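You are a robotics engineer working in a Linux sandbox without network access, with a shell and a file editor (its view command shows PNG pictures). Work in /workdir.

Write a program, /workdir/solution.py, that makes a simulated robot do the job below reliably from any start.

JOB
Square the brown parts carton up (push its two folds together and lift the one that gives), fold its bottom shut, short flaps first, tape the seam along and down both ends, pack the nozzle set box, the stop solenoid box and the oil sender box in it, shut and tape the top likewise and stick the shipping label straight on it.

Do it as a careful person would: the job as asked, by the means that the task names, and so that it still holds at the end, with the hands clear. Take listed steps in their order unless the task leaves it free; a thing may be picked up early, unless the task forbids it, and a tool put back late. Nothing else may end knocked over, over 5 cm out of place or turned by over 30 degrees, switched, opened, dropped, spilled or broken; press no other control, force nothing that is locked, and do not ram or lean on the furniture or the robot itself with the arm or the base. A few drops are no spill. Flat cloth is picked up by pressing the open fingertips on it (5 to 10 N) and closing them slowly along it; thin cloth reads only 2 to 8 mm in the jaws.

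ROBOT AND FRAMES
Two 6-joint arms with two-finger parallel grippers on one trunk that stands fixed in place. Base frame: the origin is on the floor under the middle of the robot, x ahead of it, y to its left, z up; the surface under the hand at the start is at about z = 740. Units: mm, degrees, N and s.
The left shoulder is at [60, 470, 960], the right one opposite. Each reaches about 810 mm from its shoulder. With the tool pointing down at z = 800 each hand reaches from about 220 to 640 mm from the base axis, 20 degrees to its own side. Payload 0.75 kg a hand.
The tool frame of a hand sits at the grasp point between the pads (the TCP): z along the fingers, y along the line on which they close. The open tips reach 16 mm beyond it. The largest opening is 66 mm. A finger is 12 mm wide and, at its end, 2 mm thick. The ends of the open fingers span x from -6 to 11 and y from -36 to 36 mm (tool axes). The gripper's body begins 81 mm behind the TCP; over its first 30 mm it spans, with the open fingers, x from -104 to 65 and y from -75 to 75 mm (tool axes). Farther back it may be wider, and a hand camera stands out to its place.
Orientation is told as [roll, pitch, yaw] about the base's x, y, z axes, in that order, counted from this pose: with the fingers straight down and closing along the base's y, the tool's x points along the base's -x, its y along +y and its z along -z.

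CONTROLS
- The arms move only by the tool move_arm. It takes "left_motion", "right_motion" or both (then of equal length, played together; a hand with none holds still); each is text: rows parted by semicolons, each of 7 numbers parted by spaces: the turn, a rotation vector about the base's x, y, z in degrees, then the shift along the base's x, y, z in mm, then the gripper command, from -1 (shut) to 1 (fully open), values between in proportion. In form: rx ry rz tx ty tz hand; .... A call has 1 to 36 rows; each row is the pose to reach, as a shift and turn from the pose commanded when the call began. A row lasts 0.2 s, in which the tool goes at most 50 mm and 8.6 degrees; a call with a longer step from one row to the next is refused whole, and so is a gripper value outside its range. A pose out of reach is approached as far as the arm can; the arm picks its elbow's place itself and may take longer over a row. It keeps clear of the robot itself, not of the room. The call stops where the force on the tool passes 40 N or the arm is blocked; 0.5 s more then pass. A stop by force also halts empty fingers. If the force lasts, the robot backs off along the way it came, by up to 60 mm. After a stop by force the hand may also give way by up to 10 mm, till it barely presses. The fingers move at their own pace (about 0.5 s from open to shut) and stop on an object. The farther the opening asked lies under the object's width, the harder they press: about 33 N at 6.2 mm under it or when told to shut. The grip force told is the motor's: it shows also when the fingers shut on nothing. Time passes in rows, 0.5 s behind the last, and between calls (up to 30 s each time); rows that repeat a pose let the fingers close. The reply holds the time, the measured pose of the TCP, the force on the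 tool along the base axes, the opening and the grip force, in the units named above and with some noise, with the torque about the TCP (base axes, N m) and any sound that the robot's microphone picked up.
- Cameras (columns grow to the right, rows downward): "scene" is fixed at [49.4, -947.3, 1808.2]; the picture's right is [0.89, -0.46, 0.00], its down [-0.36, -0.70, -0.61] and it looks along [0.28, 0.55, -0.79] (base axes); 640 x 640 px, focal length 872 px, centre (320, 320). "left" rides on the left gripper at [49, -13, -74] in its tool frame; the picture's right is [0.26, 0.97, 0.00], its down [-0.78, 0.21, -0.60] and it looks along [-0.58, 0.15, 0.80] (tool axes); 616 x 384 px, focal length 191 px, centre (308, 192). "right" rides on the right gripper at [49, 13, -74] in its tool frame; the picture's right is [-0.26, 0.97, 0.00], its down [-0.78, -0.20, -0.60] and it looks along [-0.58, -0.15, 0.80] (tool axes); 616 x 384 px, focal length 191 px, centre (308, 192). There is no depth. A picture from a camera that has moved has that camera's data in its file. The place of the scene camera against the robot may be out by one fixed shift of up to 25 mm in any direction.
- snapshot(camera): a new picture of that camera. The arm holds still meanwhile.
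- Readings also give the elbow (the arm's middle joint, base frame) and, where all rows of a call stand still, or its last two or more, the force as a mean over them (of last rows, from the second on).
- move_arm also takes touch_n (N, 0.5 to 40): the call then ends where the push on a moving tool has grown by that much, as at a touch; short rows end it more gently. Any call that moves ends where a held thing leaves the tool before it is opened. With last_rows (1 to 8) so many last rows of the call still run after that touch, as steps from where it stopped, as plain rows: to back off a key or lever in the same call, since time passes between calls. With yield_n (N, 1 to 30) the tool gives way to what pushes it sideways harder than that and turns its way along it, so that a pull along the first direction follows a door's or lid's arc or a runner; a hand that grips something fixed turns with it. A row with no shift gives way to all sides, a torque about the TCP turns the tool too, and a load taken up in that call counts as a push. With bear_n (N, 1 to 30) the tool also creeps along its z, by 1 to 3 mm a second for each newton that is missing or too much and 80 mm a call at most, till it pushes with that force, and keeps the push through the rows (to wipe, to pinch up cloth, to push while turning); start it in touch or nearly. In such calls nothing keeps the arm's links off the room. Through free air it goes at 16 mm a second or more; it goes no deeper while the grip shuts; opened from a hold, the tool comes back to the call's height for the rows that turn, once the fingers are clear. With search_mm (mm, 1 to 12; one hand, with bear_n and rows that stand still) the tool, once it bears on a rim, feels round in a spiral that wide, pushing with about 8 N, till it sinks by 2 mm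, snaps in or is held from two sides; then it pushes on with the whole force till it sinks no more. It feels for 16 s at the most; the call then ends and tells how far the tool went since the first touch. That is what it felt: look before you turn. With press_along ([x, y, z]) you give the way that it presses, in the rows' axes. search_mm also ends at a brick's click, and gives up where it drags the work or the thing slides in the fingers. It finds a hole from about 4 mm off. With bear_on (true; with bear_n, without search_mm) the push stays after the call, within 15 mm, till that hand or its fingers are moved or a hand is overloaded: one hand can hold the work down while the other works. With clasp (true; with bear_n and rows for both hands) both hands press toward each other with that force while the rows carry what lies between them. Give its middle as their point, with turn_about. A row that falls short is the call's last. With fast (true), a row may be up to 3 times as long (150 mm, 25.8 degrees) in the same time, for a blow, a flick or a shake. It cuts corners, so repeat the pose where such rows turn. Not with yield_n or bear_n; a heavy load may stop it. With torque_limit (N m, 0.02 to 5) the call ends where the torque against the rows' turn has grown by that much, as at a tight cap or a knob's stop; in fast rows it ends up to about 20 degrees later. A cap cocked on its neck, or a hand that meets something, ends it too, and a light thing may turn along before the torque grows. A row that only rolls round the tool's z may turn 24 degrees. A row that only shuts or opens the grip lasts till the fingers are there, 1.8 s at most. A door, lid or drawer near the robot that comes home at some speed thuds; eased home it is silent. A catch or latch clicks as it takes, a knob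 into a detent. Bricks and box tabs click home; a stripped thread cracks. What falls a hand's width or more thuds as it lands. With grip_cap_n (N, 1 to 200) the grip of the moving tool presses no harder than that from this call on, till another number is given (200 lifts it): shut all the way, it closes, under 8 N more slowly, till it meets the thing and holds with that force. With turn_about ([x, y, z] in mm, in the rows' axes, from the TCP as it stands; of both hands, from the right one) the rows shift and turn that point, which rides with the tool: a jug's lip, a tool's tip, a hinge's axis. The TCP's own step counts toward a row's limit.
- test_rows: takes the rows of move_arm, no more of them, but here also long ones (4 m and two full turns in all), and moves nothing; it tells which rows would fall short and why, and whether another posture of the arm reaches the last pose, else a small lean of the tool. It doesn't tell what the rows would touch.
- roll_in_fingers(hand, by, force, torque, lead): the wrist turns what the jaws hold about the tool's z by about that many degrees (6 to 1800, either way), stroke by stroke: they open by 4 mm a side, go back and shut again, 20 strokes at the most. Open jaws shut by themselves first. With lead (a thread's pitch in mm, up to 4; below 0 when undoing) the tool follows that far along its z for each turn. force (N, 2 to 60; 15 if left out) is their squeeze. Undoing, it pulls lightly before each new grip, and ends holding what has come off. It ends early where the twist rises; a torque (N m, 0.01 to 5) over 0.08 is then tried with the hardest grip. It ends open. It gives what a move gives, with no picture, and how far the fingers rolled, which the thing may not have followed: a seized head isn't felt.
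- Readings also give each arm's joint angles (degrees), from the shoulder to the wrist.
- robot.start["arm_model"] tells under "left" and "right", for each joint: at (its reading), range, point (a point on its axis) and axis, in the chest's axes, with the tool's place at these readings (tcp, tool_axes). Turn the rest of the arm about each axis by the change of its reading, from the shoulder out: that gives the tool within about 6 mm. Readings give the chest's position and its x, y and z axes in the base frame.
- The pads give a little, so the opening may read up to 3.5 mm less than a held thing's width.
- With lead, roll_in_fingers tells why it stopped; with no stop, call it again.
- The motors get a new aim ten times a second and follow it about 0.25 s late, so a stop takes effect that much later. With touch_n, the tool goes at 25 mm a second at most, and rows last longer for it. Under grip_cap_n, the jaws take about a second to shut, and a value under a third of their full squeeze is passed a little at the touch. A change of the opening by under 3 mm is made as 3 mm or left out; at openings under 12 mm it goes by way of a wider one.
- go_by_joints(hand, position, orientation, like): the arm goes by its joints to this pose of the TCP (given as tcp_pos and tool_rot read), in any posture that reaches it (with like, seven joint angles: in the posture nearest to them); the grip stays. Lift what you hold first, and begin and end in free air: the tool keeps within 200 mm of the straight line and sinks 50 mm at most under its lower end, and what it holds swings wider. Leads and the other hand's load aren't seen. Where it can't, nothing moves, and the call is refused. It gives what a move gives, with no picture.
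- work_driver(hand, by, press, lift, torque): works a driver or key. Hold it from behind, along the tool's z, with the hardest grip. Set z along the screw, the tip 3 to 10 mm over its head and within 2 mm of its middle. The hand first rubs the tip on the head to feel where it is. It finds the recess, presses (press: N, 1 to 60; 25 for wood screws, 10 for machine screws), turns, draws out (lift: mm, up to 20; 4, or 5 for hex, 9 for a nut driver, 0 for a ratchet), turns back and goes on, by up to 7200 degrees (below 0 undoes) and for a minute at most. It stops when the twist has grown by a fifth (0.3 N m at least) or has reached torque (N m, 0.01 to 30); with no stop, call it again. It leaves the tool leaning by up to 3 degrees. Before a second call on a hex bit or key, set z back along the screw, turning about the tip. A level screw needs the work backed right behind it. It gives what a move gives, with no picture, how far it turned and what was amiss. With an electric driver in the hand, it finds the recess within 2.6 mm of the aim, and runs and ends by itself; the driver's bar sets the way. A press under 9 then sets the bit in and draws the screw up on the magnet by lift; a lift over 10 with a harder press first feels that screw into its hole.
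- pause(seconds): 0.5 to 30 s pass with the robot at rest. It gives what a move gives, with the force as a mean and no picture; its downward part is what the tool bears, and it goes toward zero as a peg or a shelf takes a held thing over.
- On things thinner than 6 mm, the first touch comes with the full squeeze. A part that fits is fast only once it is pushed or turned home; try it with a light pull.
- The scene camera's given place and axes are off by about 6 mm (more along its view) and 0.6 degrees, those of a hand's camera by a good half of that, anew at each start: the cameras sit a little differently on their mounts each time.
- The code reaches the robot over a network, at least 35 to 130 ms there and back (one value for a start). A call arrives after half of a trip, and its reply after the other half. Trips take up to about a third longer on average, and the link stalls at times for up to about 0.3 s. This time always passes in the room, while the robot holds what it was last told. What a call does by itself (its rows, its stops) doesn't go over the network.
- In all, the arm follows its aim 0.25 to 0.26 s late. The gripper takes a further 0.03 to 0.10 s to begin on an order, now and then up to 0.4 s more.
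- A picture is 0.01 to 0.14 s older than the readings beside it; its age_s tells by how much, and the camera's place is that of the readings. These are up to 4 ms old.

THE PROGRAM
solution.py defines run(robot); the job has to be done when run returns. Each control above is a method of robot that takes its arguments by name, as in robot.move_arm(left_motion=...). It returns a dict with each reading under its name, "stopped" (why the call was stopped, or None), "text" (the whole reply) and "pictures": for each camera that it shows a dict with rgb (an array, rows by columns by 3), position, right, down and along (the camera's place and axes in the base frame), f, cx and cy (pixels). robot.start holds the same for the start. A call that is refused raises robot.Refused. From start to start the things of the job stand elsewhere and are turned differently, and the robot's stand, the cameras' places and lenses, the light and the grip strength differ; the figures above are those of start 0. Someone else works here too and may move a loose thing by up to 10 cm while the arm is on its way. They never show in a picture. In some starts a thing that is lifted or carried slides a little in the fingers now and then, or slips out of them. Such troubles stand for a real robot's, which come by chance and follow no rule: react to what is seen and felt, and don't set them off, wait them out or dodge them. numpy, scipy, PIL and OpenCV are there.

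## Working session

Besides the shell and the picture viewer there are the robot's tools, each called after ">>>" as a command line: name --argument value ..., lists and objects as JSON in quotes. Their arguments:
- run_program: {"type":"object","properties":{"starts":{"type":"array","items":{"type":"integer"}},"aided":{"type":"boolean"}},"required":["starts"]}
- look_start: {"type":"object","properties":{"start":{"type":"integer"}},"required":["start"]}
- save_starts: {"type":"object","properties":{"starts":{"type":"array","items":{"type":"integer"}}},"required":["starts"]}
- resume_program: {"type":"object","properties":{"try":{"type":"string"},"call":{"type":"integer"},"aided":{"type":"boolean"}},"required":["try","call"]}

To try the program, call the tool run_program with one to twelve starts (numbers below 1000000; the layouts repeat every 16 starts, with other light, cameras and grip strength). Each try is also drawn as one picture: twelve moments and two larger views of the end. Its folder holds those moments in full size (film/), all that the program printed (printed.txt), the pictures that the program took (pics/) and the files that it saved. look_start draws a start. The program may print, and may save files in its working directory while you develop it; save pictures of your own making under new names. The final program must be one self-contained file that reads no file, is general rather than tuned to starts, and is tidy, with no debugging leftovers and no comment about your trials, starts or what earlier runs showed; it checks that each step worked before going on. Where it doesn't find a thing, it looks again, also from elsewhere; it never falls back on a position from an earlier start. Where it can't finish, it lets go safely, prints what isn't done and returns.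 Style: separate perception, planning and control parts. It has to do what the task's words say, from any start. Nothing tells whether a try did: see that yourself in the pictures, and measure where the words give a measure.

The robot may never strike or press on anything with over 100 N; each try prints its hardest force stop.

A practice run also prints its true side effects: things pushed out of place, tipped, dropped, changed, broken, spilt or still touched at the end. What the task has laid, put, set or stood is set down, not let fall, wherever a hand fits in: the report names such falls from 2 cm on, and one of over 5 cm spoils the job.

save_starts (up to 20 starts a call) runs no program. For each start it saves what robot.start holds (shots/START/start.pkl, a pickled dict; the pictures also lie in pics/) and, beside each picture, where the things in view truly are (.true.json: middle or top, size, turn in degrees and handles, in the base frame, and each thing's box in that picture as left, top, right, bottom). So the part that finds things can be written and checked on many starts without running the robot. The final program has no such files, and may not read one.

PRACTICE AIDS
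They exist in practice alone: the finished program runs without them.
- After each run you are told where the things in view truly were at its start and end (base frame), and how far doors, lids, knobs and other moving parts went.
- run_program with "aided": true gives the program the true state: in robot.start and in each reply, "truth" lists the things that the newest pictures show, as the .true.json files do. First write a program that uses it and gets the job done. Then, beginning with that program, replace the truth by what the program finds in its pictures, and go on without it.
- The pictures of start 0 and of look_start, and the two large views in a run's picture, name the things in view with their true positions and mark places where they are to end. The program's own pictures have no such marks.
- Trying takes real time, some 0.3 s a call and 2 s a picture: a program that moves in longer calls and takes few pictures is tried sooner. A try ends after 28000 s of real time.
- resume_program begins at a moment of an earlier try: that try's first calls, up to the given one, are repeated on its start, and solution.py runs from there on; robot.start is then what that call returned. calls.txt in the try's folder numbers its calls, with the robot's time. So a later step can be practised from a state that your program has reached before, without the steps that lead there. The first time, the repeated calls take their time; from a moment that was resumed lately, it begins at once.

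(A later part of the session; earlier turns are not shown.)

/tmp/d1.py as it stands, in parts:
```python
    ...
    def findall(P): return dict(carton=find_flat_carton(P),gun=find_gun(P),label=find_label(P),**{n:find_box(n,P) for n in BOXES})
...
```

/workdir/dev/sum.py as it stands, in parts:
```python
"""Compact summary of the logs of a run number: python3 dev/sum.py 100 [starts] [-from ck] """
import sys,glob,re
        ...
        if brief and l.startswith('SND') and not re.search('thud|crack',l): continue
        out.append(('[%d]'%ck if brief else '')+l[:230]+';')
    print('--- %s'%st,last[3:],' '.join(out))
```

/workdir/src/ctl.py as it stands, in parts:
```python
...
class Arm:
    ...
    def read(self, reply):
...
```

>>> run_program --starts '[3,13]' --aided true

```text
start 3: the program ran to its end; ended at 678 s after 414 calls; force stops 0; side effects: none; picture: runs/102_start3/film.png
truly, at the start (base frame, mm): brown parts carton middle [437.0, -37.0, 742.0], turned -67.0 degrees; nozzle set box middle [332.0, 293.0, 756.0], turned 116.0 degrees; brown parts carton inside top [396.0, -55.0, 813.0], turned -67.0 degrees; stop solenoid box middle [436.0, 280.0, 762.0], turned -118.0 degrees; oil sender box middle [577.0, 84.0, 760.0], turned 177.0 degrees; shipping label middle [570.0, 246.0, 815.0], turned -113.0 degrees; brown parts carton left bottom flap middle [349.0, -43.0, 748.0], turned to 0.0 degrees (shut 90.0, open 0.0); brown parts carton front bottom flap middle [357.0, -72.0, 742.0], turned to 0.0 degrees (shut 90.0, open 0.0); brown parts carton left wall middle [425.0, -10.0, 748.0], turned to 2.0 degrees (shut 90.0, open 0.0); brown parts carton back bottom flap middle [413.0, -200.0, 751.0], turned to 0.0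 degrees (shut 90.0, open 0.0); brown parts carton back wall middle [492.0, -166.0, 751.0], turned to 178.0 degrees (shut 90.0, open 0.0); brown parts carton right bottom flap middle [429.0, -226.0, 744.0], turned to -0.0 degrees (shut 90.0, open 0.0); brown parts carton left top flap middle [500.0, 23.0, 748.0], turned to 0.0 degrees (shut 90.0, open 0.0); brown parts carton right wall middle [504.0, -194.0, 744.0], turned to 2.0 degrees (shut 90.0, open 0.0); brown parts carton front top flap middle [516.0, -3.0, 742.0], turned to 0.0 degrees (shut 90.0, open 0.0); brown parts carton back top flap middle [571.0, -131.0, 751.0], turned to 0.0 degrees (shut 90.0, open 0.0)
truly, at the end (base frame, mm): brown parts carton middle [377.0, 37.0, 792.0], turned -22.0 degrees; nozzle set box middle [321.0, 295.0, 756.0], turned 113.0 degrees; stop solenoid box middle [436.0, 280.0, 762.0], turned -118.0 degrees; oil sender box middle [577.0, 84.0, 760.0], turned 177.0 degrees; shipping label middle [570.0, 246.0, 815.0], turned -113.0 degrees; brown parts carton left top flap middle [258.0, 7.0, 875.0], turned to 1.2 degrees (shut 90.0, open 0.0); brown parts carton front top flap middle [388.0, 66.0, 860.0], turned to -61.9 degrees (shut 90.0, open 0.0); brown parts carton left wall middle [257.0, 7.0, 792.0], turned to 88.0 degrees (shut 90.0, open 0.0); brown parts carton back top flap middle [316.0, -128.0, 859.0], turned to -63.2 degrees (shut 90.0, open 0.0); brown parts carton left bottom flap middle [291.0, -5.0, 746.0], turned to 91.3 degrees (shut 90.0, open 0.0); brown parts carton right top flap middle [447.0, -68.0, 875.0], turned to -0.0 degrees (shut 90.0, open 0.0); brown parts carton back wall middle [328.0, -98.0, 792.0], turned to 92.0 degrees (shut 90.0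, open 0.0); brown parts carton front bottom flap middle [363.0, 4.0, 742.0], turned to 90.4 degrees (shut 90.0, open 0.0); brown parts carton right wall middle [447.0, -69.0, 792.0], turned to 88.0 degrees (shut 90.0, open 0.0); brown parts carton right bottom flap middle [413.0, -56.0, 746.0], turned to 90.5 degrees (shut 90.0, open 0.0); label feeder middle [601.0, 233.0, 777.0], turned -113.0 degrees
truly, parts that move: brown parts carton left bottom flap turns from 90 (shut) to 0 (open) degrees: 0 at the start, 0 to 172 on the way, 91.3 at the end; brown parts carton front bottom flap turns from 90 (shut) to 0 (open) degrees: 0 at the start, 0 to 90.5 on the way, 90.4 at the end; brown parts carton left wall turns from 90 (shut) to 0 (open) degrees: 2 at the start, 2 to 135 on the way, 88 at the end; brown parts carton back bottom flap turns from 90 (shut) to 0 (open) degrees: 0 at the start, 0 to 90.5 on the way, 90.1 at the end; brown parts carton back wall turns from 90 (shut) to 0 (open) degrees: 178 at the start, 45 to 178 on the way, 92 at the end; brown parts carton right bottom flap turns from 90 (shut) to 0 (open) degrees: -0 at the start, -0 to 172 on the way, 90.5 at the end; brown parts carton left top flap turns from 90 (shut) to 0 (open) degrees: 0 at the start, 0 to 3.1 on the way, 1.2 at the end; brown parts carton right wall turns from 90 (shut) to 0 (open) degrees: 2 at the start, 2 to 135 on the way, 88 at the end

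start 13: the program ran to its end; ended at 1389 s after 885 calls; force stops 0; side effects: none; picture: runs/102_start13/film.png
truly, at the start (base frame, mm): brown parts carton middle [337.0, -33.0, 742.0], turned -20.0 degrees; nozzle set box middle [323.0, 403.0, 756.0], turned 137.0 degrees; brown parts carton inside top [322.0, -75.0, 813.0], turned -20.0 degrees; stop solenoid box middle [543.0, 161.0, 762.0], turned -83.0 degrees; oil sender box middle [401.0, 122.0, 760.0], turned 15.0 degrees; shipping label middle [382.0, 253.0, 815.0], turned -98.0 degrees; label feeder middle [414.0, 249.0, 777.0], turned -98.0 degrees; brown parts carton left wall middle [309.0, -23.0, 748.0], turned to 2.0 degrees (shut 90.0, open 0.0); brown parts carton left bottom flap middle [281.0, -100.0, 748.0], turned to 0.0 degrees (shut 90.0, open 0.0); brown parts carton front bottom flap middle [307.0, -114.0, 742.0], turned to 0.0 degrees (shut 90.0, open 0.0); brown parts carton left top flap middle [338.0, 55.0, 748.0], turned to 0.0 degrees (shut 90.0, open 0.0); brown parts carton front top flap middle [367.0, 48.0, 742.0], turned to 0.0 degrees (shut 90.0, open 0.0); brown parts carton back wall middle [469.0, -82.0, 751.0], turned to 178.0 degrees (shut 90.0, open 0.0); brown parts carton back bottom flap middle [439.0, -163.0, 751.0], turned to 0.0 degrees (shut 90.0, open 0.0); brown parts carton back top flap middle [499.0, -1.0, 751.0], turned to 0.0 degrees (shut 90.0, open 0.0); brown parts carton right top flap middle [525.0, -15.0, 744.0], turned to -0.0 degrees (shut 90.0, open 0.0)
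truly, at the end (base frame, mm): brown parts carton middle [386.0, -13.0, 792.0], turned -20.0 degrees; shipping label middle [377.0, -48.0, 845.0], turned -109.0 degrees; label feeder middle [414.0, 249.0, 777.0], turned -98.0 degrees; blue tape gun middle [434.0, -337.0, 769.0], turned -10.0 degrees; brown parts carton back top flap middle [354.0, -116.0, 843.0], turned to 89.8 degrees (shut 90.0, open 0.0); brown parts carton back wall middle [342.0, -149.0, 792.0], turned to 92.5 degrees (shut 90.0, open 0.0); brown parts carton right top flap middle [425.0, -105.0, 839.0], turned to 90.0 degrees (shut 90.0, open 0.0); brown parts carton left top flap middle [302.0, -57.0, 839.0], turned to 90.0 degrees (shut 90.0, open 0.0); brown parts carton right wall middle [459.0, -117.0, 792.0], turned to 87.5 degrees (shut 90.0, open 0.0); brown parts carton front top flap middle [373.0, -46.0, 843.0], turned to 90.3 degrees (shut 90.0, open 0.0); brown parts carton left wall middle [268.0, -46.0, 792.0], turned to 87.5 degrees (shut 90.0, open 0.0)
truly, parts that move: brown parts carton left wall turns from 90 (shut) to 0 (open) degrees: 2 at the start, 2 to 135 on the way, 87.5 at the end; brown parts carton left bottom flap turns from 90 (shut) to 0 (open) degrees: 0 at the start, 0 to 172 on the way, 89.7 at the end; brown parts carton front bottom flap turns from 90 (shut) to 0 (open) degrees: 0 at the start, -1.1 to 90.6 on the way, 90.1 at the end; brown parts carton left top flap turns from 90 (shut) to 0 (open) degrees: 0 at the start, 0 to 132.8 on the way, 90 at the end; brown parts carton front top flap turns from 90 (shut) to 0 (open) degrees: 0 at the start, -108.5 to 90.4 on the way, 90.3 at the end; brown parts carton back wall turns from 90 (shut) to 0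 (open) degrees: 178 at the start, 45 to 178 on the way, 92.5 at the end; brown parts carton back bottom flap turns from 90 (shut) to 0 (open) degrees: 0 at the start, -0.5 to 90.6 on the way, 90 at the end; brown parts carton back top flap turns from 90 (shut) to 0 (open) degrees: 0 at the start, -116.5 to 90.3 on the way, 89.8 at the end
```

```bash
cd /workdir; python3 - <<'EOF'
s=open('dev/sum.py').read()
s=s.replace("        out.append(('[%d]'%ck","""        if l.startswith(('IKWARN','STOP')):
            warn=warn+1 if out and out[-1].startswith(('IKWARN','STOP','[%d]IKWARN'%ck,'[%d]STOP'%ck)) else 0
            if warn>1: continue
            l=l.replace("hand out of reach, approached as far as the arm can",'OOR').replace(' (1 is at the shoulder)','')[:110]
        if l.startswith('SND') and set(re.findall('[a-z]+',l))=={'rip'} and out[-1].startswith('SND'): continue
        out.append(('[%d]'%ck""")
open('dev/sum.py','w').write(s)
EOF
python3 dev/sum.py 102
```

```text
--- 3 ck9 @223 t=376.1 pack 
[0@0] # car 431,-39,-67 err -6,-2,0 | tap 434,-385,-1 err -5,-2,-0 | lab 566,245,-23 err -4,-1,0 | noz 326,294,115 err -6,1,-1 | sto 431,281,61 err -5,1,-1 | oil 572,83,176 err -5,-1,-1 | 362,-68,-20 350,-30,-20; 
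[1@20] #34 locate carton 371,-64,-91 err -5,-1,-1; #58 see_tube 372,-76,-90,88 T377,-76,0 b0 f1 l0 r-0 w88; 
[2@58] #76 357,-65,-20,-0,3,-3,4 T366,-62,-23 b0 f1 l0 r-0 w87; 
[3@76] #89 359,-68,-24,122,90,-1,2 T364,-66,-25 b0 f1 l94 r93 w90; 
[4@89] #99 355,-66,-24,81,86,49,94 T360,-64,-25 b48 f47 l94 r93 w88; 
[5@99] #103 locate tape 434,-385,-1 err -5,-2,-0; #122 held_gun 2,2,7,0,2,-0; #126 press l lag14 depth14 F18; SND#128 rip; #131 press r lag17 depth29 F13; SND#132 rip, rip, rip; #136 press l lag10 depth10 F14; SND#140 rip, rip, rip, rip; #147 press r lag14 depth28 F10; SND#148 rip, snap; #169 369,-71,-22,114,84,114,110 T374,-68,-23 b90 f90 l94 r93 w88; #180 is_taped True; 
[6@180] #198 see_tipped 373,-66,-24; 
[7@198] #213 350,-33,-21,2,3,-1,-0 T354,-29,-20 b-0 f1 l1 r-0 w88; 
[8@213] #223 348,-34,-21,2,5,-60,-61 T352,-30,-20 b-63 f-62 l1 r-0 w88; 
[9@223] #227 locate nozzle 328,292,115 err -4,-1,-1; #234 take_box nozzle l/0/-10/0/17 w40; STOP#241 r27 (left hand): the force on the tool changed by as muc []; MISHAP#241 the nozzle set box meets something on its way in < pack:2225 lower_into_carton:2199; #256 348,-34,-21,2,5,-59,-60 T352,-30,-20 b-63 f-62 l1 r-0 w88; #263 locate nozzle 324,294,115 err -5,-1,-0; #263 is_packed nozzle False; #273 take_box nozzle l/0/-10/0/17 w40; STOP#280 r27 (left hand): the force on the tool changed by as muc []; MISHAP#280 the nozzle set box meets something on its way in < pack:2225 lower_into_carton:2199; #295 348,-34,-21,2,4,-59,-60 T352,-30,-20 b-63 f-62 l1 r-0 w88; #302 locate nozzle 324,293,114 err -4,-1,0; #302 is_packed nozzle False; #311 take_box nozzle l/0/-10/0/17 w40; STOP#318 r27 (left hand): the force on the tool changed by as muc []; MISHAP#318 the nozzle set box meets something on its way in < pack:2225 lower_into_carton:2199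; #333 348,-34,-21,1,5,-59,-60 T352,-30,-20 b-63 f-62 l1 r-0 w88; #340 locate nozzle 321,295,113 err -4,-2,0; #340 is_packed nozzle False; #347 take_box nozzle l/0/-10/0/17 w40; STOP#354 r26 (left hand): the force on the tool changed by as muc []; MISHAP#354 the nozzle set box meets something on its way in < pack:2225 lower_into_carton:2199; #369 348,-34,-21,2,5,-59,-61 T352,-30,-20 b-63 f-62 l1 r-0 w88; #376 locate nozzle 317,292,113 err -5,-1,0; #376 is_packed nozzle False; #385 take_box nozzle l/0/-10/0/17 w40; STOP#392 r27 (left hand): the force on the tool changed by as muc []; MISHAP#392 the nozzle set box meets something on its way in < pack:2225 lower_into_carton:2199; #407 348,-34,-21,1,5,-59,-60 T352,-30,-20 b-63 f-62 l1 r-0 w88; #414 locate nozzle 317,294,113 err -4,-1,0; #414 is_packed nozzle False; UNFINISHED the nozzle set box doesn't get into the carton;
--- 13 ck17 @885 t=1388.8 END 
[0@0] # car 338,-25,-20 err 1,8,0 | tap 434,-331,351 err 3,10,1 | lab 380,262,-7 err -2,9,1 | noz 319,411,138 err -4,8,1 | sto 541,172,98 err -2,11,1 | oil 400,132,16 err -1,10,1 | 362,-68,-20 350,-30,-20; 
[1@20] #30 take_box oil l/0/0/0/0 w39; #60 locate tape 440,-517,6 err 5,9,2; #74 locate carton 386,-107,-60 err 2,8,0; #88 locate carton 417,-111,-90 err 2,9,1; #112 see_tube 418,-124,-89,87 T416,-136,0 b0 f0 l0 r-0 w87; 
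[2@112] #130 358,-66,-20,1,1,-2,4 T357,-72,-23 b0 f0 l0 r-0 w87; 
[3@130] #143 359,-71,-23,98,90,-2,-1 T357,-80,-25 b-0 f-1 l99 r98 w89; 
[4@143] #153 356,-69,-23,104,86,49,63 T354,-78,-25 b49 f47 l99 r98; 
[5@153] #157 locate tape 440,-517,6 err 5,9,2; #175 held_gun -1,1,4,-0,2,0; #179 press l lag14 depth14 F14; SND#182 rip; #183 press r lag17 depth35 F9; SND#184 rip, rip, rip; #188 press l lag10 depth10 F14; SND#192 rip, rip, rip, rip; SND#195 snap, rip; #196 press r lag14 depth28 F9; SND#197 snap; STOP#204 None ["right OOR: row 2 (row 2: the arm can't take that pose from this posture; short by 4.0 mm and 1; #218 356,-70,-23,84,91,84,105 T355,-78,-25 b90 f91 l99 r98 w87; #229 is_taped False; #234 locate tape 453,-514,6 err -34,-380,23; #238 glance tape right None; MISHAP#238 the tape gun has been moved < grab_gun:1812 confirm:1719; #247 356,-71,-23,103,91,84,101 T355,-78,-25 b90 f91 l99 r98 w87; #258 is_taped False; #263 locate tape 453,-514,6 err 4,9,2; #283 held_gun -5,-7,9,1,3,3; #287 press l lag14 depth14 F20; #291 press r lag17 depth36 F10; SND#292 rip; #296 press l lag10 depth10 F11; SND#297 rip; #306 press r lag14 depth26 F9; SND#307 rip; SND#308 snap; #328 383,-83,-19,84,91,114,120 T382,-90,-22 b90 f91 l99 r98 w87; #333 is_taped True; 
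[6@333] #351 see_tipped 382,-74,-21; 
[7@351] #367 348,-33,-22,2,2,-2,-3 T347,-39,-20 b-0 f0 l0 r0 w87; 
[8@367] #377 347,-33,-22,2,2,-57,-63 T346,-41,-20 b-64 f-59 l0 r0 w87; 
[9@377] #381 locate nozzle 317,410,139 err -6,7,2; #391 take_box nozzle l/180/-10/0/17 w40; STOP#400 r26 (left hand): the force on the tool changed by as muc []; MISHAP#400 the nozzle set box meets something on its way in < pack:2225 lower_into_carton:2199; #415 347,-33,-22,1,2,-57,-62 T346,-41,-21 b-64 f-59 l0 r0 w87; #422 locate nozzle 316,415,139 err -6,7,1; #422 is_packed nozzle False; #430 take_box nozzle l/180/-10/0/17 w40; #444 343,-43,-21,2,2,-57,-62 T342,-52,-20 b-64 f-59 l0 r0 w87; #447 is_packed nozzle True nozz(-56,4,-82)y-1t0; 
[10@447] #455 locate stop 542,171,98 err -1,10,1; #465 take_box stop l/0/-10/0/14 w50; #480 340,-48,-23,2,2,-56,-63 T339,-56,-22 b-64 f-59 l0 r0 w87; #483 is_packed stop True nozz(-56,4,-82)y0t0 stop(2,-4,-78)y1t0; 
[11@483] #487 locate oil 554,267,178 err -2,11,-1; #494 take_box oil l/0/-10/0/10 w39; #509 338,-47,-23,0,2,-57,-62 T337,-56,-22 b-64 f-59 l0 r-1 w87; #512 is_packed oil True nozz(-57,4,-82)y0t0 stop(-1,-2,-78)y3t0 oil (63,-5,-78)y0t0; 
[12@512] STOP#517 r10 (left hand): the held thing left the tool; the comma []; STOP#519 r13 (right hand): the held thing left the tool; the comm []; #527 360,-69,-18,104,89,-57,-63 T359,-78,-17 b-64 f-59 l74 r74 w87; 
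[13@527] #540 361,-70,-18,105,89,45,41 T360,-78,-17 b38 f45 l88 r88 w87; 
[14@540] #544 locate tape 464,-513,5 err 5,10,2; #562 held_gun -3,1,3,-0,1,0; #566 press l lag14 depth14 F20; SND#570 rip; #570 press r lag17 depth33 F11; SND#571 rip, rip; #575 press l lag10 depth10 F12; SND#579 rip, rip, rip, rip, rip; SND#581 snap, rip; #583 press r lag14 depth30 F9; SND#584 rip, snap, rip; SND#585 snap; #604 362,-72,-18,90,83,116,85 T361,-79,-17 b90 f90 l90 r90 w87; #615 is_taped False; #620 locate tape 476,-513,4 err 5,10,2; #641 held_gun -2,1,5,0,3,-0; #645 press l lag14 depth14 F17; SND#649 rip; #649 press r lag17 depth35 F10; SND#650 rip, rip, rip; #654 press l lag10 depth10 F12; SND#658 rip, rip, rip, rip, rip; SND#660 snap, rip; #662 press r lag14 depth29 F9; SND#663 snap, rip, snap; STOP#669 None ["right OOR: row 2 (row 2: the arm can't take that pose from this posture; short by 4.0 mm and 1; #683 362,-73,-18,90,83,99,85 T362,-81,-17 b90 f90 l90 r90 w87; #694 is_taped False; #699 locate tape 491,-512,2 err 5,8,2; #718 held_gun -3,1,3,-0,1,0; #722 press l lag14 depth14 F19; SND#726 rip; #726 press r lag17 depth34 F10; SND#727 rip, rip, rip; #731 press l lag10 depth10 F10; SND#735 rip, rip, rip, rip; #739 press r lag14 depth29 F8; SND#740 snap, rip, snap; #760 364,-75,-18,90,84,116,86 T364,-83,-17 b90 f90 l90 r90 w88; #765 is_taped True; 
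[15@765] #770 locate label 379,262,-6 err -3,9,2; #770 label_hold 8,15; #774 glance label right None; MISHAP#774 the label has been moved < take_label:2239 confirm:1719; #783 364,-76,-18,90,99,115,85 T364,-83,-17 b90 f90 l90 r90 w88; #787 stuck_label None; #791 stuck_label None; #795 stuck_label None; #799 locate label 379,262,-6 err -3,9,2; #799 label_hold 8,15; #803 glance label right None; #826 aim_label 6,-2,2 T-5,25,32 y-2 t17; #854 364,-74,-19,108,82,118,84 T364,-81,-18 b90 f90 l90 r90 w88; #858 stuck_label 3,1,0; # T4,29,0 y0 t0; 
[16@858] #862 locate tape 504,-507,2 err 6,11,2; #884 locate tape 439,-327,351 err 5,10,1; 
[17@885]
```

```bash
cd /workdir; wc -l src/*.py; cat src/job.py
```

```text
   180 src/ctl.py
   145 src/dev.py
   155 src/geo.py
   758 src/job.py
   549 src/plan.py
   525 src/see.py
   165 src/things.py
  2477 total


# ======================================================================================
# The job: getting about and looking, which every step needs
# ======================================================================================

class Unfinished(Exception):
    """The job can't go on."""


def attempts(failure, count=3):
    """Counts the tries at a step, which leaves the loop once it is seen to have worked."""
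    yield from range(count)
    raise Unfinished(failure)


class Worker:
    """The robot, and what it knows of the bench."""

    def __init__(self, robot):
        self.rig = Rig(robot)
        self.left, self.right = self.rig.left, self.rig.right
        self.eyes, self.poses, self.doubted = None, {}, set()
        self.taping_place = self.packing_place = self.gun_home = None
        self.tube = self.tipped = self.standing = None
        self.top = UPRIGHT_TOP
        self.put_down = None

    @property
    def mouth(self):
        return on_bench(self.standing, self.top)

    @property
    def clear_level(self):
        """The height at which the fingertips pass over everything."""
        return self.top + FLAP + 45

    def room(self, but):
        """What a hand that goes for this thing has to keep clear of."""
        if self.standing is None:
            return room_of(self.poses, *(name for name in self.poses if name != but))
        others = (name for name in self.poses if name not in (but, CARTON))
        return room_of(self.poses, *others) + [standing_obstacle(self.standing)]

    def both(self, pose_of, frame, *steps, **options):
        """Both hands go through poses that mirror each other."""
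        self.rig.move(**{hand: [pose_of(frame, hand, *step) for step in steps] for hand in HANDS}, **options)

    def rise(self, *hands):
        low = {hand: raised(hand, self.rig.arms[hand].goal, self.clear_level) for hand in hands
               if self.rig.arms[hand].goal[0][2] < self.clear_level - 5}
        if low:
            self.rig.move(free=True, **low)

    def hop(self, **poses):
        """Up, across and down to the given poses. A hand that is not named goes to its rest; None keeps it still."""
        poses = {hand: pose for hand, pose in {**REST, **poses}.items() if pose is not None}
        moving = {hand: pose for hand, pose in poses.items()
                  if steps_needed(self.rig.arms[hand].goal, pose, 8, 3) > 1 or pose is not REST[hand]}
        for _ in range(2):
            self.rise(*moving)
            if not moving or self.rig.travel(**{hand: raised(hand, pose, self.clear_level) for hand, pose in moving.items()}):
                break
        low = {hand: pose for hand, pose in moving.items() if pose[0][2] < self.clear_level}
        if low:
            self.rig.move(free=True, **low)

    def check_grip(self, hand, width):
        if not -7 < self.rig.arms[hand].width - width < 5:
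            raise Mishap(f"the {hand} hand doesn't hold what it should")

    def lower(self, *hands):
        """Lowers a load till it touches down."""
        self.rig.move(step=5, touch_n=10, **{hand: lifted(self.rig.arms[hand].goal, -130) for hand in hands})

    def let_go(self):
        """Puts down what is held, opens the hands and draws them back along the fingers."""
        put_down, self.put_down = self.put_down, None
        with contextlib.suppress(Mishap):
            if put_down:
                put_down()
        for hand, arm in self.rig.arms.items():
            with contextlib.suppress(Mishap):
                if arm.p[2] < self.clear_level + 60:
                    self.rig.move(dwell=2, grip_cap_n=200, **{hand: (None, None, min(FULL_OPENING, arm.width + 16))})
                    back = within_reach(hand, arm.p - 110 * arm.R[:, 2] + 10 * Z, arm.R)
                    self.rig.move(step=20, free=True, **{hand: (back, arm.R)})

    @contextlib.contextmanager
    def careful(self):
        """After a mishap the hands let go safely, so that the step can look and try again."""
        try:
            yield
        except Mishap:
            self.let_go()
        self.put_down = None

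    def pictures(self, *cameras):
        return [self.eyes.picture(shot) for shot in self.rig.shoot(*cameras)]

    def view(self, **poses):
        self.hop(**{hand: raised(hand, pose, self.clear_level) for hand, pose in poses.items()})

    def look(self, target, finder):
        """Looks at a place from more and more sides till the finder gives something."""
        pictures = []
        for variant in range(3):
            with self.careful():
                self.view(**side_views(vec(*target), variant))
            pictures += self.pictures(*HANDS, "scene")
            found = finder(pictures)
            if found is not None:
                return found
        return None

    def overview(self, variant):
        shots = []
        for i, poses in enumerate(survey_poses(variant)):
            self.view(**poses)
            shots += self.rig.shoot(*HANDS, *["scene"] * (i % 4 == 0))
        return shots

    def locate(self, name):
        """Finds a thing on the table near where it was last seen, else anywhere."""
        last = self.poses[name]
        pose = self.look((*last[:2], TABLE), lambda pictures: FINDERS[name](pictures, around(last, 180)))
        for variant in attempts(f"the {name} is nowhere to be seen"):
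            if pose is None:
                pose = FINDERS[name]([self.eyes.picture(shot) for shot in self.overview(variant)])
            if pose is not None:
                self.poses[name] = pose
                return pose

    def glance(self, name, *hands):
        """The thing's pose as seen from where the hands hover; None unless it has hardly changed."""
        last = self.poses[name]
        pose = sure(Fit(MODELS[name], last, (8, 8, 5), self.pictures(*hands, "scene")))
        return pose if pose is not None and near(pose, last, 15, 12) else None

    def confirm(self, name, *hands):
        """Makes sure that nobody has moved a thing. One that had to be looked for just now is taken to be there."""
        pose = self.glance(name, *hands)
        if pose is None and name not in self.doubted:
            self.doubted.add(name)
            raise Mishap(f"the {name} has been moved")
        self.doubted.discard(name)
        return self.poses[name] if pose is None else pose

    def sees_standing(self, top, guesses):
        found = self.look((*guesses[0][:2], top - 50), lambda pictures: find_standing_carton(pictures, top, guesses))
        if found is not None:
            self.top, self.standing = top, found
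        return found is not None

    def see_carton(self, place=None, flaps=None):
        """Finds the standing carton, which may have gone to a place, and each flap to an angle. Gives their angles."""
        places = [self.standing[:3]] + [place] * (place is not None)
        before = self.standing[3:].clip(None, 90)
        angles = product(*map(set, zip(before, before if flaps is None else flaps)))
        guesses = [vec(*where, *some) for where in places for some in angles]
        if not self.sees_standing(self.top, guesses):
            raise Unfinished("the carton isn't standing where it should")
        return self.standing[3:]


def survey(worker):
    """Finds everything, calibrates the arms and cameras on it, and chooses where to work."""
    for variant in range(3):
        shots = worker.overview(variant)
        eyes = worker.eyes = Eyes(shots)
        eyes.calibrate(shots, [(flat_carton, spot_flat_carton([eyes.picture(shot) for shot in shots]))])
        pictures = [eyes.picture(shot) for shot in shots]
        found = {name: finder(pictures) for name, finder in FINDERS.items()}
        found = {name: pose for name, pose in found.items() if pose is not None}
        if CARTON in found:
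            fit = eyes.calibrate(shots, [(MODELS[name], pose) for name, pose in found.items()])
            worker.poses.update(zip(found, fit.values.reshape(-1, 3)))
            if len(worker.poses) == len(FINDERS) and fit.agreement > 0.75:
                for hand, arm in worker.rig.arms.items():
                    arm.correct(eyes.offsets[hand])
                worker.taping_place, worker.packing_place = taping_place(worker.poses), packing_place(worker.poses)
                return
    raise Unfinished("not all things are seen clearly")


# ======================================================================================
# The job: picking things up and setting them down
# ======================================================================================

def take_box(worker, name, hold):
    hand, rig = hold.hand, worker.rig
    worker.hop(**{hand: raised(hand, box_grip(name, worker.poses[name], hold, 85), 0)})
    pose = worker.poses[name] = worker.confirm(name, hand)
    rig.settle(**{hand: box_grip(name, pose, hold, 35)})
    rig.move(step=12, **{hand: box_grip(name, pose, hold)})
    if norm(rig.arms[hand].lag()) > 9:
        raise Mishap(f"a finger has landed on the {name}")
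    rig.move(dwell=3, **{hand: (None, None, 0)})
    worker.check_grip(hand, BOXES[name][2])
    worker.put_down = functools.partial(return_box, worker, name, hold)


def set_box_down(worker, name, spot, hold):
    hand, level, move = hold.hand, hold._replace(roll=0), worker.rig.move
    move(step=15, **{hand: box_grip(name, spot, level, lift=10, opening=0)})
    move(step=5, **{hand: box_grip(name, spot, level, lift=-4, opening=0)})
    move(dwell=2, **{hand: box_grip(name, spot, level, lift=-1)})
    worker.poses[name], worker.put_down = spot, None
    move(step=20, free=True, **{hand: raised(hand, box_grip(name, spot, level, 85), 0)})


def return_box(worker, name, hold):
    worker.check_grip(hold.hand, BOXES[name][2])
    worker.hop(**{hold.hand: box_grip(name, worker.poses[name], hold._replace(roll=0), lift=40, opening=0)})
    set_box_down(worker, name, worker.poses[name], hold)


def move_box(worker, name, spot_cost):
    """Carries a box to the spot on the table that costs least."""
    for _ in attempts(f"the {name} can't be moved", 5):
        room = worker.room(name)
        hold, spot = plan_carry(name, worker.poses, room, spot_cost)
        with worker.careful():
            take_box(worker, name, hold)
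            worker.rig.move(step=25, free=True, **{hold.hand: carrying_way(name, worker.poses[name], spot, hold, room)})
            worker.check_grip(hold.hand, BOXES[name][2])
            set_box_down(worker, name, spot, hold)
            if worker.glance(name, hold.hand) is not None:
                return
        if near(worker.locate(name), spot, 15, 180):
            return


def grab_gun(worker):
    """Picks the gun up by its handle."""
    move, arm = worker.rig.move, worker.right
    worker.hop(right=gun_grip(handy(worker.poses[GUN]), 130))
    pose = worker.poses[GUN] = worker.confirm(GUN, "right")
    if worker.gun_home is None:
        worker.gun_home = pose
    move(right=gun_grip(handy(pose), 45), step=15, free=True)
    worker.rig.settle(right=gun_grip(handy(pose), 45))
    move(right=gun_grip(handy(pose)), step=10, free=True)
    move(right=(None, None, 0), dwell=5)
    worker.check_grip("right", GUN_HANDLE_WIDTH)
    worker.put_down = functools.partial(lay_gun, worker, pose)
    move(right=(arm.p + 150 * Z, None), step=15, free=True)


def lay_gun(worker, spot):
    move, arm, pose = worker.rig.move, worker.right, handy(spot)
    worker.check_grip("right", GUN_HANDLE_WIDTH)
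    worker.hop(right=gun_grip(pose, lift=130, opening=0))
    move(right=gun_grip(pose, lift=40, opening=0), step=15, free=True)
    worker.check_grip("right", GUN_HANDLE_WIDTH)
    move(right=gun_grip(pose, lift=-4, opening=0), step=5)
    move(right=(None, None, 50), dwell=3)
    worker.poses[GUN], worker.put_down = pose, None
    move(right=(arm.p + 15 * Z, None), step=10)
    move(right=(arm.p + 130 * Z, None), step=20, free=True)


def move_gun(worker, spot):
    for _ in attempts("the tape gun can't be moved"):
        with worker.careful():
            grab_gun(worker)
            lay_gun(worker, spot)
        if near(worker.locate(GUN), spot, 30, 22):
            return


def clear_space(worker, space):
    for name in BOXES:
        if in_the_way(name, worker.poses[name], space):
            move_box(worker, name, parking_cost(name, space))
    if in_the_way(GUN, worker.poses[GUN], space):
        move_gun(worker, gun_parking(worker.poses[GUN], space))


# ======================================================================================
# The job: squaring the carton up
# ======================================================================================

def slide_flat_carton(worker):
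    """Makes room, and slides the flat carton to where both hands can get at its folds."""
    rig, arm, place = worker.rig, worker.right, squaring_place(worker.poses)
    for attempt in attempts("the flat carton doesn't slide to its place", 7):
        start, tolerance = worker.poses[CARTON], 8 * 1.25 ** attempt
        clear_space(worker, np.vstack([squaring_space(start, place), work_space(worker.taping_place, worker.packing_place)]))
        if near(start, place, tolerance, tolerance / 2.5):
            return
        with worker.careful():
            worker.hop(right=lifted(flat_presser(on_bench(start)), 130))
            start = worker.confirm(CARTON, "right")
            way = [flat_presser(on_bench(pose)) for pose in (start, *flat_way(start, place, 6))]
            rig.move(right=lifted(way[0], 12))
            depth = rig.press("right", way[0], -Z, 5)
            rig.move(right=[lifted(pose, -depth) for pose in way], step=15, swing=4, dwell=2)
            rig.move(right=(arm.goal[0] + 0.8 * arm.lag() * (1, 1, 0), None), step=5, dwell=1)
            rig.move(right=(arm.p + 15 * Z, arm.R), step=10, free=True)
            worker.poses[CARTON] = place
        worker.locate(CARTON)


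def crack_open(worker, carton, height):
    """Pushes the folds together and lifts the one that gives. It only gives to a push right on the creases."""
    move, poses = worker.rig.move, dict(left=fold_stop(carton, -110, 0), right=fold_lifter(carton, 0, -12, 0))
    worker.hop(**{hand: lifted(pose, 70) for hand, pose in poses.items()})
    worker.confirm(CARTON, *HANDS)
    move(free=True, **{hand: lifted(pose, 10) for hand, pose in poses.items()})
    move(step=4, dwell=1, **{hand: lifted(pose, -5) for hand, pose in poses.items()})
    low, level = (worker.rig.arms[hand].p[2] - pose[0][2] for hand, pose in poses.items())
    level += height
    move(left=fold_stop(carton, -110, low + 1), right=fold_lifter(carton, 0, -10, level), free=True)
    worker.rig.settle(1.0, right=fold_lifter(carton, 0, -4, level))
    move(left=[fold_stop(carton, -93, low), fold_stop(carton, -93, low - 6)], step=4)
    move(right=[fold_lifter(carton, *step, level) for step in ((2, 4), (9, 11), (15, 15), (23, 10), (36, -1))], step=4)
< truncated lines 327-448 >
...len over")


# ======================================================================================
# The job: folding the flaps
# ======================================================================================

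def fold_ends(worker):
    """Pushes both short flaps in and creases them against their walls; by those, draws the carton to its place."""
    gap = 29 if worker.top == UPRIGHT_TOP else 0
    pinch = 3 + 0.9 * gap, -30, gap
    for attempt in attempts("the short flaps don't stay folded", 4):
        mouth, goal = worker.mouth, on_bench(worker.taping_place, worker.top)
        with worker.careful():
            worker.hop(**{hand: end_folder(mouth, hand, -16, 88, 6) for hand in HANDS})
            worker.both(end_folder, mouth, (-16, 45, 6), step=15, free=True)
            worker.both(end_folder, mouth, (10, 40, 60), (28, 30, 60), (38, 10, 60), (38, -28, 60), step=8)
            worker.both(end_folder, mouth, pinch, step=5, dwell=10, grip_cap_n=15)
            worker.both(end_folder, goal, pinch, step=6, swing=2, dwell=15 if gap else 5)
            worker.both(end_folder, goal, (34, -28, 60), dwell=2, grip_cap_n=200)
            worker.both(end_folder, goal, (34, 20, 60), (34, 90, 60), step=20, free=True)
        flaps = worker.see_carton(worker.taping_place, (90, 90, *worker.standing[5:]))
        if min(flaps[:2]) > 55 and near(worker.standing, worker.taping_place, 12 + 6 * attempt, 5 + 2 * attempt):
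            return


FOLDING_WAY = (12, 46), (24, 41), (35, 26), (42, 11), (45, -4)
LIFTING_WAY = (-88, 2, 35), (-58, 6, 35), (-45, 34, 30), (-20, 46)


def fold_sides_together(worker):
    mouth = worker.mouth
    worker.hop(**{hand: side_folder(mouth, hand, -25, 92) for hand in HANDS})
    worker.both(side_folder, mouth, (-25, 46), step=15, free=True)
    worker.both(side_folder, mouth, *FOLDING_WAY, step=7, dwell=10)


def fold_sides_singly(worker):
    """The right hand keeps both short flaps down till the first long one lies over them."""
    move = worker.rig.move
    left, right = (functools.partial(side_folder, worker.mouth, hand) for hand in HANDS)
    worker.hop(left=left(-90, 60, 35), right=right(42, 100, 22, FULL_OPENING))
    move(left=left(*LIFTING_WAY[0]), right=right(42, -16, 22, FULL_OPENING), step=12)
    move(left=[left(*step) for step in LIFTING_WAY[1:] + FOLDING_WAY], step=8)
    move(right=[right(42, 60), right(-90, 60, 35), right(*LIFTING_WAY[0])], step=25, free=True)
    move(right=[right(*step) for step in LIFTING_WAY[1:] + FOLDING_WAY], step=8, dwell=10)


def fold_sides(worker):
    """Creases the long flaps over the short ones. They spring halfway back, and are held down for the tape."""
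    for attempt in attempts("the long flaps don't fold"):
        with worker.careful():
            (fold_sides_singly if attempt or worker.top == UPRIGHT_TOP else fold_sides_together)(worker)
            worker.both(side_folder, worker.mouth, (40, 20), (25, 60), (0, 90), step=20, free=True)
        if min(worker.see_carton(flaps=(90, 90, 45, 45))[2:]) > 22:
            return


def spread_sides(worker):
    """Bends the long flaps outwards, to make room for a hand."""
    for _ in attempts("the long flaps don't stay open"):
        both = functools.partial(worker.both, side_folder, worker.mouth)
        with worker.careful():
            worker.hop(**{hand: side_folder(worker.mouth, hand, 18, 100) for hand in HANDS})
            both((18, 52), step=15, free=True)
            both((-10, 50), (-35, 37), (-48, 12), (-48, -3), (-44, -20), step=8, dwell=10)
            both((-40, 15), (-25, 55), (-15, 110), step=20, free=True)
        if max(worker.see_carton(flaps=(0, 0, -60, -60))[2:]) < -45:
            return


# ======================================================================================
# The job: taping
# ======================================================================================

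def take_gun(worker):
    """Picks the gun up and sees how it sits in the hand."""
    grab_gun(worker)
    arm, pictures = worker.right, []
    for poses in gun_showings(worker.mouth):
        worker.check_grip("right", GUN_HANDLE_WIDTH)
        worker.hop(**poses)
        pictures += [picture.relative_to(arm.p, arm.R) for picture in worker.pictures("left", "scene")]
    slip = find_held_gun(pictures)
    if slip is None:
        raise Mishap("the gun isn't seen in the hand")
    gun = HeldGun(slip)
    worker.put_down = functools.partial(put_gun_down, worker, gun)
    if norm(slip[:3]) > 25 or norm(slip[3:]) > 12:
        raise Mishap("the gun sits badly in the hand")
    return gun


def roll(worker, gun, *steps, **options):
    worker.rig.move(right=[gun.rolling(worker.mouth, *step) for step in steps], **{"step": 5, "swing": 4, **options})
    worker.check_grip("right", GUN_HANDLE_WIDTH)


def tape_far_half(worker, gun):
    """Up the far wall and along the seam, towards the left hand, which holds both flaps shut."""
    mouth, rig = worker.mouth, worker.rig
    rig.travel(left=seam_holder(mouth, -30, 85))
    rig.move(left=seam_holder(mouth, -30, 50), free=True)
    rig.move(left=seam_holder(mouth, -30, 5), step=8)
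    rig.press("left", seam_holder(mouth, -30, 0), -Z, 14)
    roll(worker, gun, (140, 40, 10), (130, -TAPE_TAIL, 10), step=25, free=True)
    wall = 110 - rig.press("right", gun.rolling(mouth, 110, -TAPE_TAIL, 10), -mouth.x, 17, 28)
    roll(worker, gun, (wall, -15, 10), (100, 5, 10), (100, 22, 5), (94, 20, 0), (92, -3, 0), (25, -3, 0))


def tape_near_half(worker, gun):
    """With the left hand beside the tape: on along the seam and down the near wall, where a tilt cuts the tape."""
    mouth, rig = worker.mouth, worker.rig
    rig.move(left=[seam_holder(mouth, -35, 15), seam_holder(mouth, -70, 70)], step=15, free=True)
    rig.move(left=[edge_holder(mouth, 150, 70), edge_holder(mouth, 100, 50), edge_holder(mouth, 45, 30)], free=True)
    rig.press("left", edge_holder(mouth, 45, 0), -Z, 10)
    over = gun.through_straight_wrist(mouth, 25, 25)
    rig.move(right=[gun.rolling(mouth, 25, 25, 0), over[0]], step=20, swing=5, free=True)
    rig.move(right=over[1:], step=45, swing=8.1, free=True)
    roll(worker, gun, (32, 22, -55), step=20, free=True)
    roll(worker, gun, (32, -8, -50), (15, -8, -50), (-5, -16, -50), (-30, -20, -50), (-85, -20, -50))
    roll(worker, gun, (-125, -10, -50), (-130, -14, -56))
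    wall = rig.press("right", gun.rolling(mouth, -112, -14, -56), mouth.x, 14, 26) - 112
    roll(worker, gun, (wall, -TAPE_TAIL, -56), (wall, -TAPE_TAIL, -42), (wall - 2, -TAPE_TAIL - 2, -32),
         (-135, -TAPE_TAIL - 4, -24), swing=3)
    roll(worker, gun, (-145, 70, -30), step=20, free=True)
    rig.move(left=edge_holder(mouth, 75, 60), step=20, free=True)


def put_gun_down(worker, gun):
    """Turns the wrist back, if it is turned over, and lays the gun where it was taken from."""
    mouth, move, arm = worker.mouth, worker.rig.move, worker.right
    worker.check_grip("right", GUN_HANDLE_WIDTH)
    worker.hop(right=None)
    low = 70 - mouth.local(arm.p + arm.R @ gun.roller)[2]
    if low > 10:
        move(right=lifted(arm.goal, low), step=20, free=True)
    if arm.joints[4] < 0:
        over = gun.through_straight_wrist(mouth, -20, 80)
        move(right=over[-1], step=30, swing=5, free=True)
        move(right=over[-2::-1], step=45, swing=8.1, free=True)
        move(right=gun.rolling(mouth, -20, 80, 0), free=True)
    move(right=(arm.goal[0] - 130 * mouth.y, None), free=True)
    lay_gun(worker, worker.poses[GUN])


def is_taped(worker):
    pictures = []
    for poses in tape_views(worker.mouth):
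        worker.hop(**poses)
        pictures += worker.pictures(*HANDS, "scene")
        if tape_is_whole(pictures, worker.mouth):
            return True
    return False


def tape_seam(worker):
    for _ in attempts("the tape doesn't cover the seam and both ends", 4):
        worker.locate(GUN)
        with worker.careful():
            gun = take_gun(worker)
            tape_far_half(worker, gun)
            tape_near_half(worker, gun)
            put_gun_down(worker, gun)
        if min(worker.see_carton(flaps=SHUT)[2:]) > 65 and is_taped(worker):
            return


def return_gun(worker):
    if not near(worker.locate(GUN), worker.gun_home, 30, 22):
        move_gun(worker, worker.gun_home)


# ======================================================================================
# The job: packing
# ======================================================================================

def lower_into_carton(worker, name, hold):
    move, width = worker.rig.move, BOXES[name][2]
    inside = functools.partial(in_carton, name, worker.mouth, hold)
    move(left=box_grip(name, worker.poses[name], hold, lift=40, opening=0), step=15, free=True)
    worker.check_grip("left", width)
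    worker.hop(left=inside(190))
    worker.rig.settle(left=inside(150))
    worker.check_grip("left", width)
    if not move(left=inside(15), step=5, touch_n=16) and worker.left.p[2] > inside(30)[0][2]:
        raise Mishap(f"the {name} meets something on its way in")
    move(left=inside(-4), step=5, dwell=1)
    worker.check_grip("left", width)
    move(left=inside(-2, width + 10), dwell=2)
    worker.put_down = None
    move(left=[inside(40, width + 10), inside(190, width + 10)], step=20, free=True)


def is_packed(worker, name):
    """Looks into the carton, and for the box elsewhere if it isn't seen there."""
    worker.see_carton()
    worker.hop(left=inside_view(worker.mouth))
    if shows_through(worker.pictures("left", "scene"), worker.mouth, BOXES[name][0]):
        return True
    return (np.abs(worker.mouth.local(vec(*worker.locate(name)[:2], 0))[:2]) < (HALF_LENGTH, HALF_WIDTH)).all()


def pack(name, worker):
    worker.locate(name)
    for _ in attempts(f"the {name} doesn't get into the carton", 5):
        room = worker.room(name)
        if packing_hold(name, worker.poses[name], room)[1] > 25:
            move_box(worker, name, lambda spot: 3 * packing_hold(name, spot, room)[1])
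        hold, _ = packing_hold(name, worker.poses[name], room)
        with worker.careful():
            take_box(worker, name, hold)
            lower_into_carton(worker, name, hold)
        if is_packed(worker, name):
            del worker.poses[name]
            return


# ======================================================================================
# The job: the label
# ======================================================================================

def take_label(worker, hold):
    """Pinches the label's free corner and lifts it straight off the feeder."""
    rig = worker.rig
    worker.hop(left=label_grip(worker.poses[LABEL], LABEL_LEVEL + 20, hold, 60, 30), right=label_view(worker.poses[LABEL]))
    grip = functools.partial(label_grip, worker.confirm(LABEL, "right"), hold=hold)
    rig.settle(left=grip(LABEL_LEVEL, back=30, opening=30))
    rig.move(left=grip(LABEL_LEVEL, opening=30), step=8, free=True)
    rig.settle(left=grip(LABEL_LEVEL, opening=30))
    rig.move(left=(None, None, 0), dwell=4)
    rig.move(left=grip(LABEL_LEVEL + 30), step=3, free=True)
    rig.move(left=grip(LABEL_LEVEL + 110), step=15, free=True)


def aim_label(worker, hold):
    """Holds the label over its place. Gives the pose to aim at for it to land there, however it sits in the fingers."""
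    mouth, place = worker.mouth, label_place(worker.mouth)
    hover, pictures = label_grip(place, worker.top + 45, hold), []
    for view in held_label_views(mouth):
        worker.hop(left=None if pictures else hover, right=view)
        worker.rig.settle(left=hover)
        pictures += worker.pictures("right", "scene")
        seen = find_held_label(pictures, place, worker.top + 45, hold.tilt)
        if seen is not None:
            return corrected(place, seen)
    raise Mishap("the label isn't in the hand")


def press_label(worker, along, opening):
    worker.rig.move(right=label_presser(worker.mouth, along, 10, opening), free=True)
    worker.rig.press("right", label_presser(worker.mouth, along, 0, opening), -Z, 6)


def lay_label(worker, aim, hold):
    """The right hand sticks the far half down, so that the left one can slip out from under the near corner."""
    rig, mouth = worker.rig, worker.mouth
    level = worker.top + label_rest(hold)
    rig.settle(left=label_grip(aim, worker.top + 38, hold))
    rig.move(left=label_grip(aim, level, hold), step=3, dwell=1)
    rig.travel(right=label_presser(mouth, 28, 70, 26))
    press_label(worker, 28, 26)
    rig.move(left=label_grip(aim, level + 3, hold, 0, 10), dwell=3)
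    rig.move(left=label_grip(aim, level, hold, 50, 10), step=4)
    worker.hop(right=None)
    for along in (18, 6, -6, -18):
        rig.move(right=lifted(worker.right.goal, 18), step=10, free=True)
        press_label(worker, along, 48)
    rig.move(right=lifted(worker.right.goal, 40), step=10, free=True)


def stick_label(worker):
    for _ in attempts("the label doesn't get on to the carton", 4):
        hold = label_hold(worker.locate(LABEL))
        with worker.careful():
            take_label(worker, hold)
            lay_label(worker, aim_label(worker, hold), hold)
        worker.see_carton()
        place = label_place(worker.mouth)
        seen = worker.look((*place[:2], worker.top), lambda pictures: find_stuck_label(pictures, place, worker.top))
        if seen is not None:
            if not near(seen, place, 25, 6):
                raise Unfinished("the label has gone on crooked")
            return


# ======================================================================================
# The job, step by step
# ======================================================================================

STEPS = [("find the things", survey),
         ("square the carton up", square_carton),
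         ("stand it bottom up", stand_upturned),
         ("fold the bottom's short flaps", fold_ends),
         ("fold the bottom's long flaps", fold_sides),
         ("tape the bottom", tape_seam),
         ("tip the carton over", tip_over),
         ("stand it upright", stand_upright),
         ("open its top", spread_sides),
         *((f"pack the {name}", functools.partial(pack, name)) for name in BOXES),
         ("fold the top's short flaps", fold_ends),
         ("fold the top's long flaps", fold_sides),
         ("tape the top", tape_seam),
         ("stick the label on", stick_label),
         ("put the tape gun back", return_gun)]


def run(robot):
    worker = Worker(robot)
    for index, (_, step) in enumerate(STEPS):
        try:
            step(worker)
        except Exception as trouble:
            worker.let_go()
            print(f"Stopped: {trouble}. Not done: " + "; ".join(title for title, _ in STEPS[index:]) + ".")
            break
    else:
        print("The carton is packed, taped and labelled.")
    with contextlib.suppress(Mishap):
        worker.hop()
```

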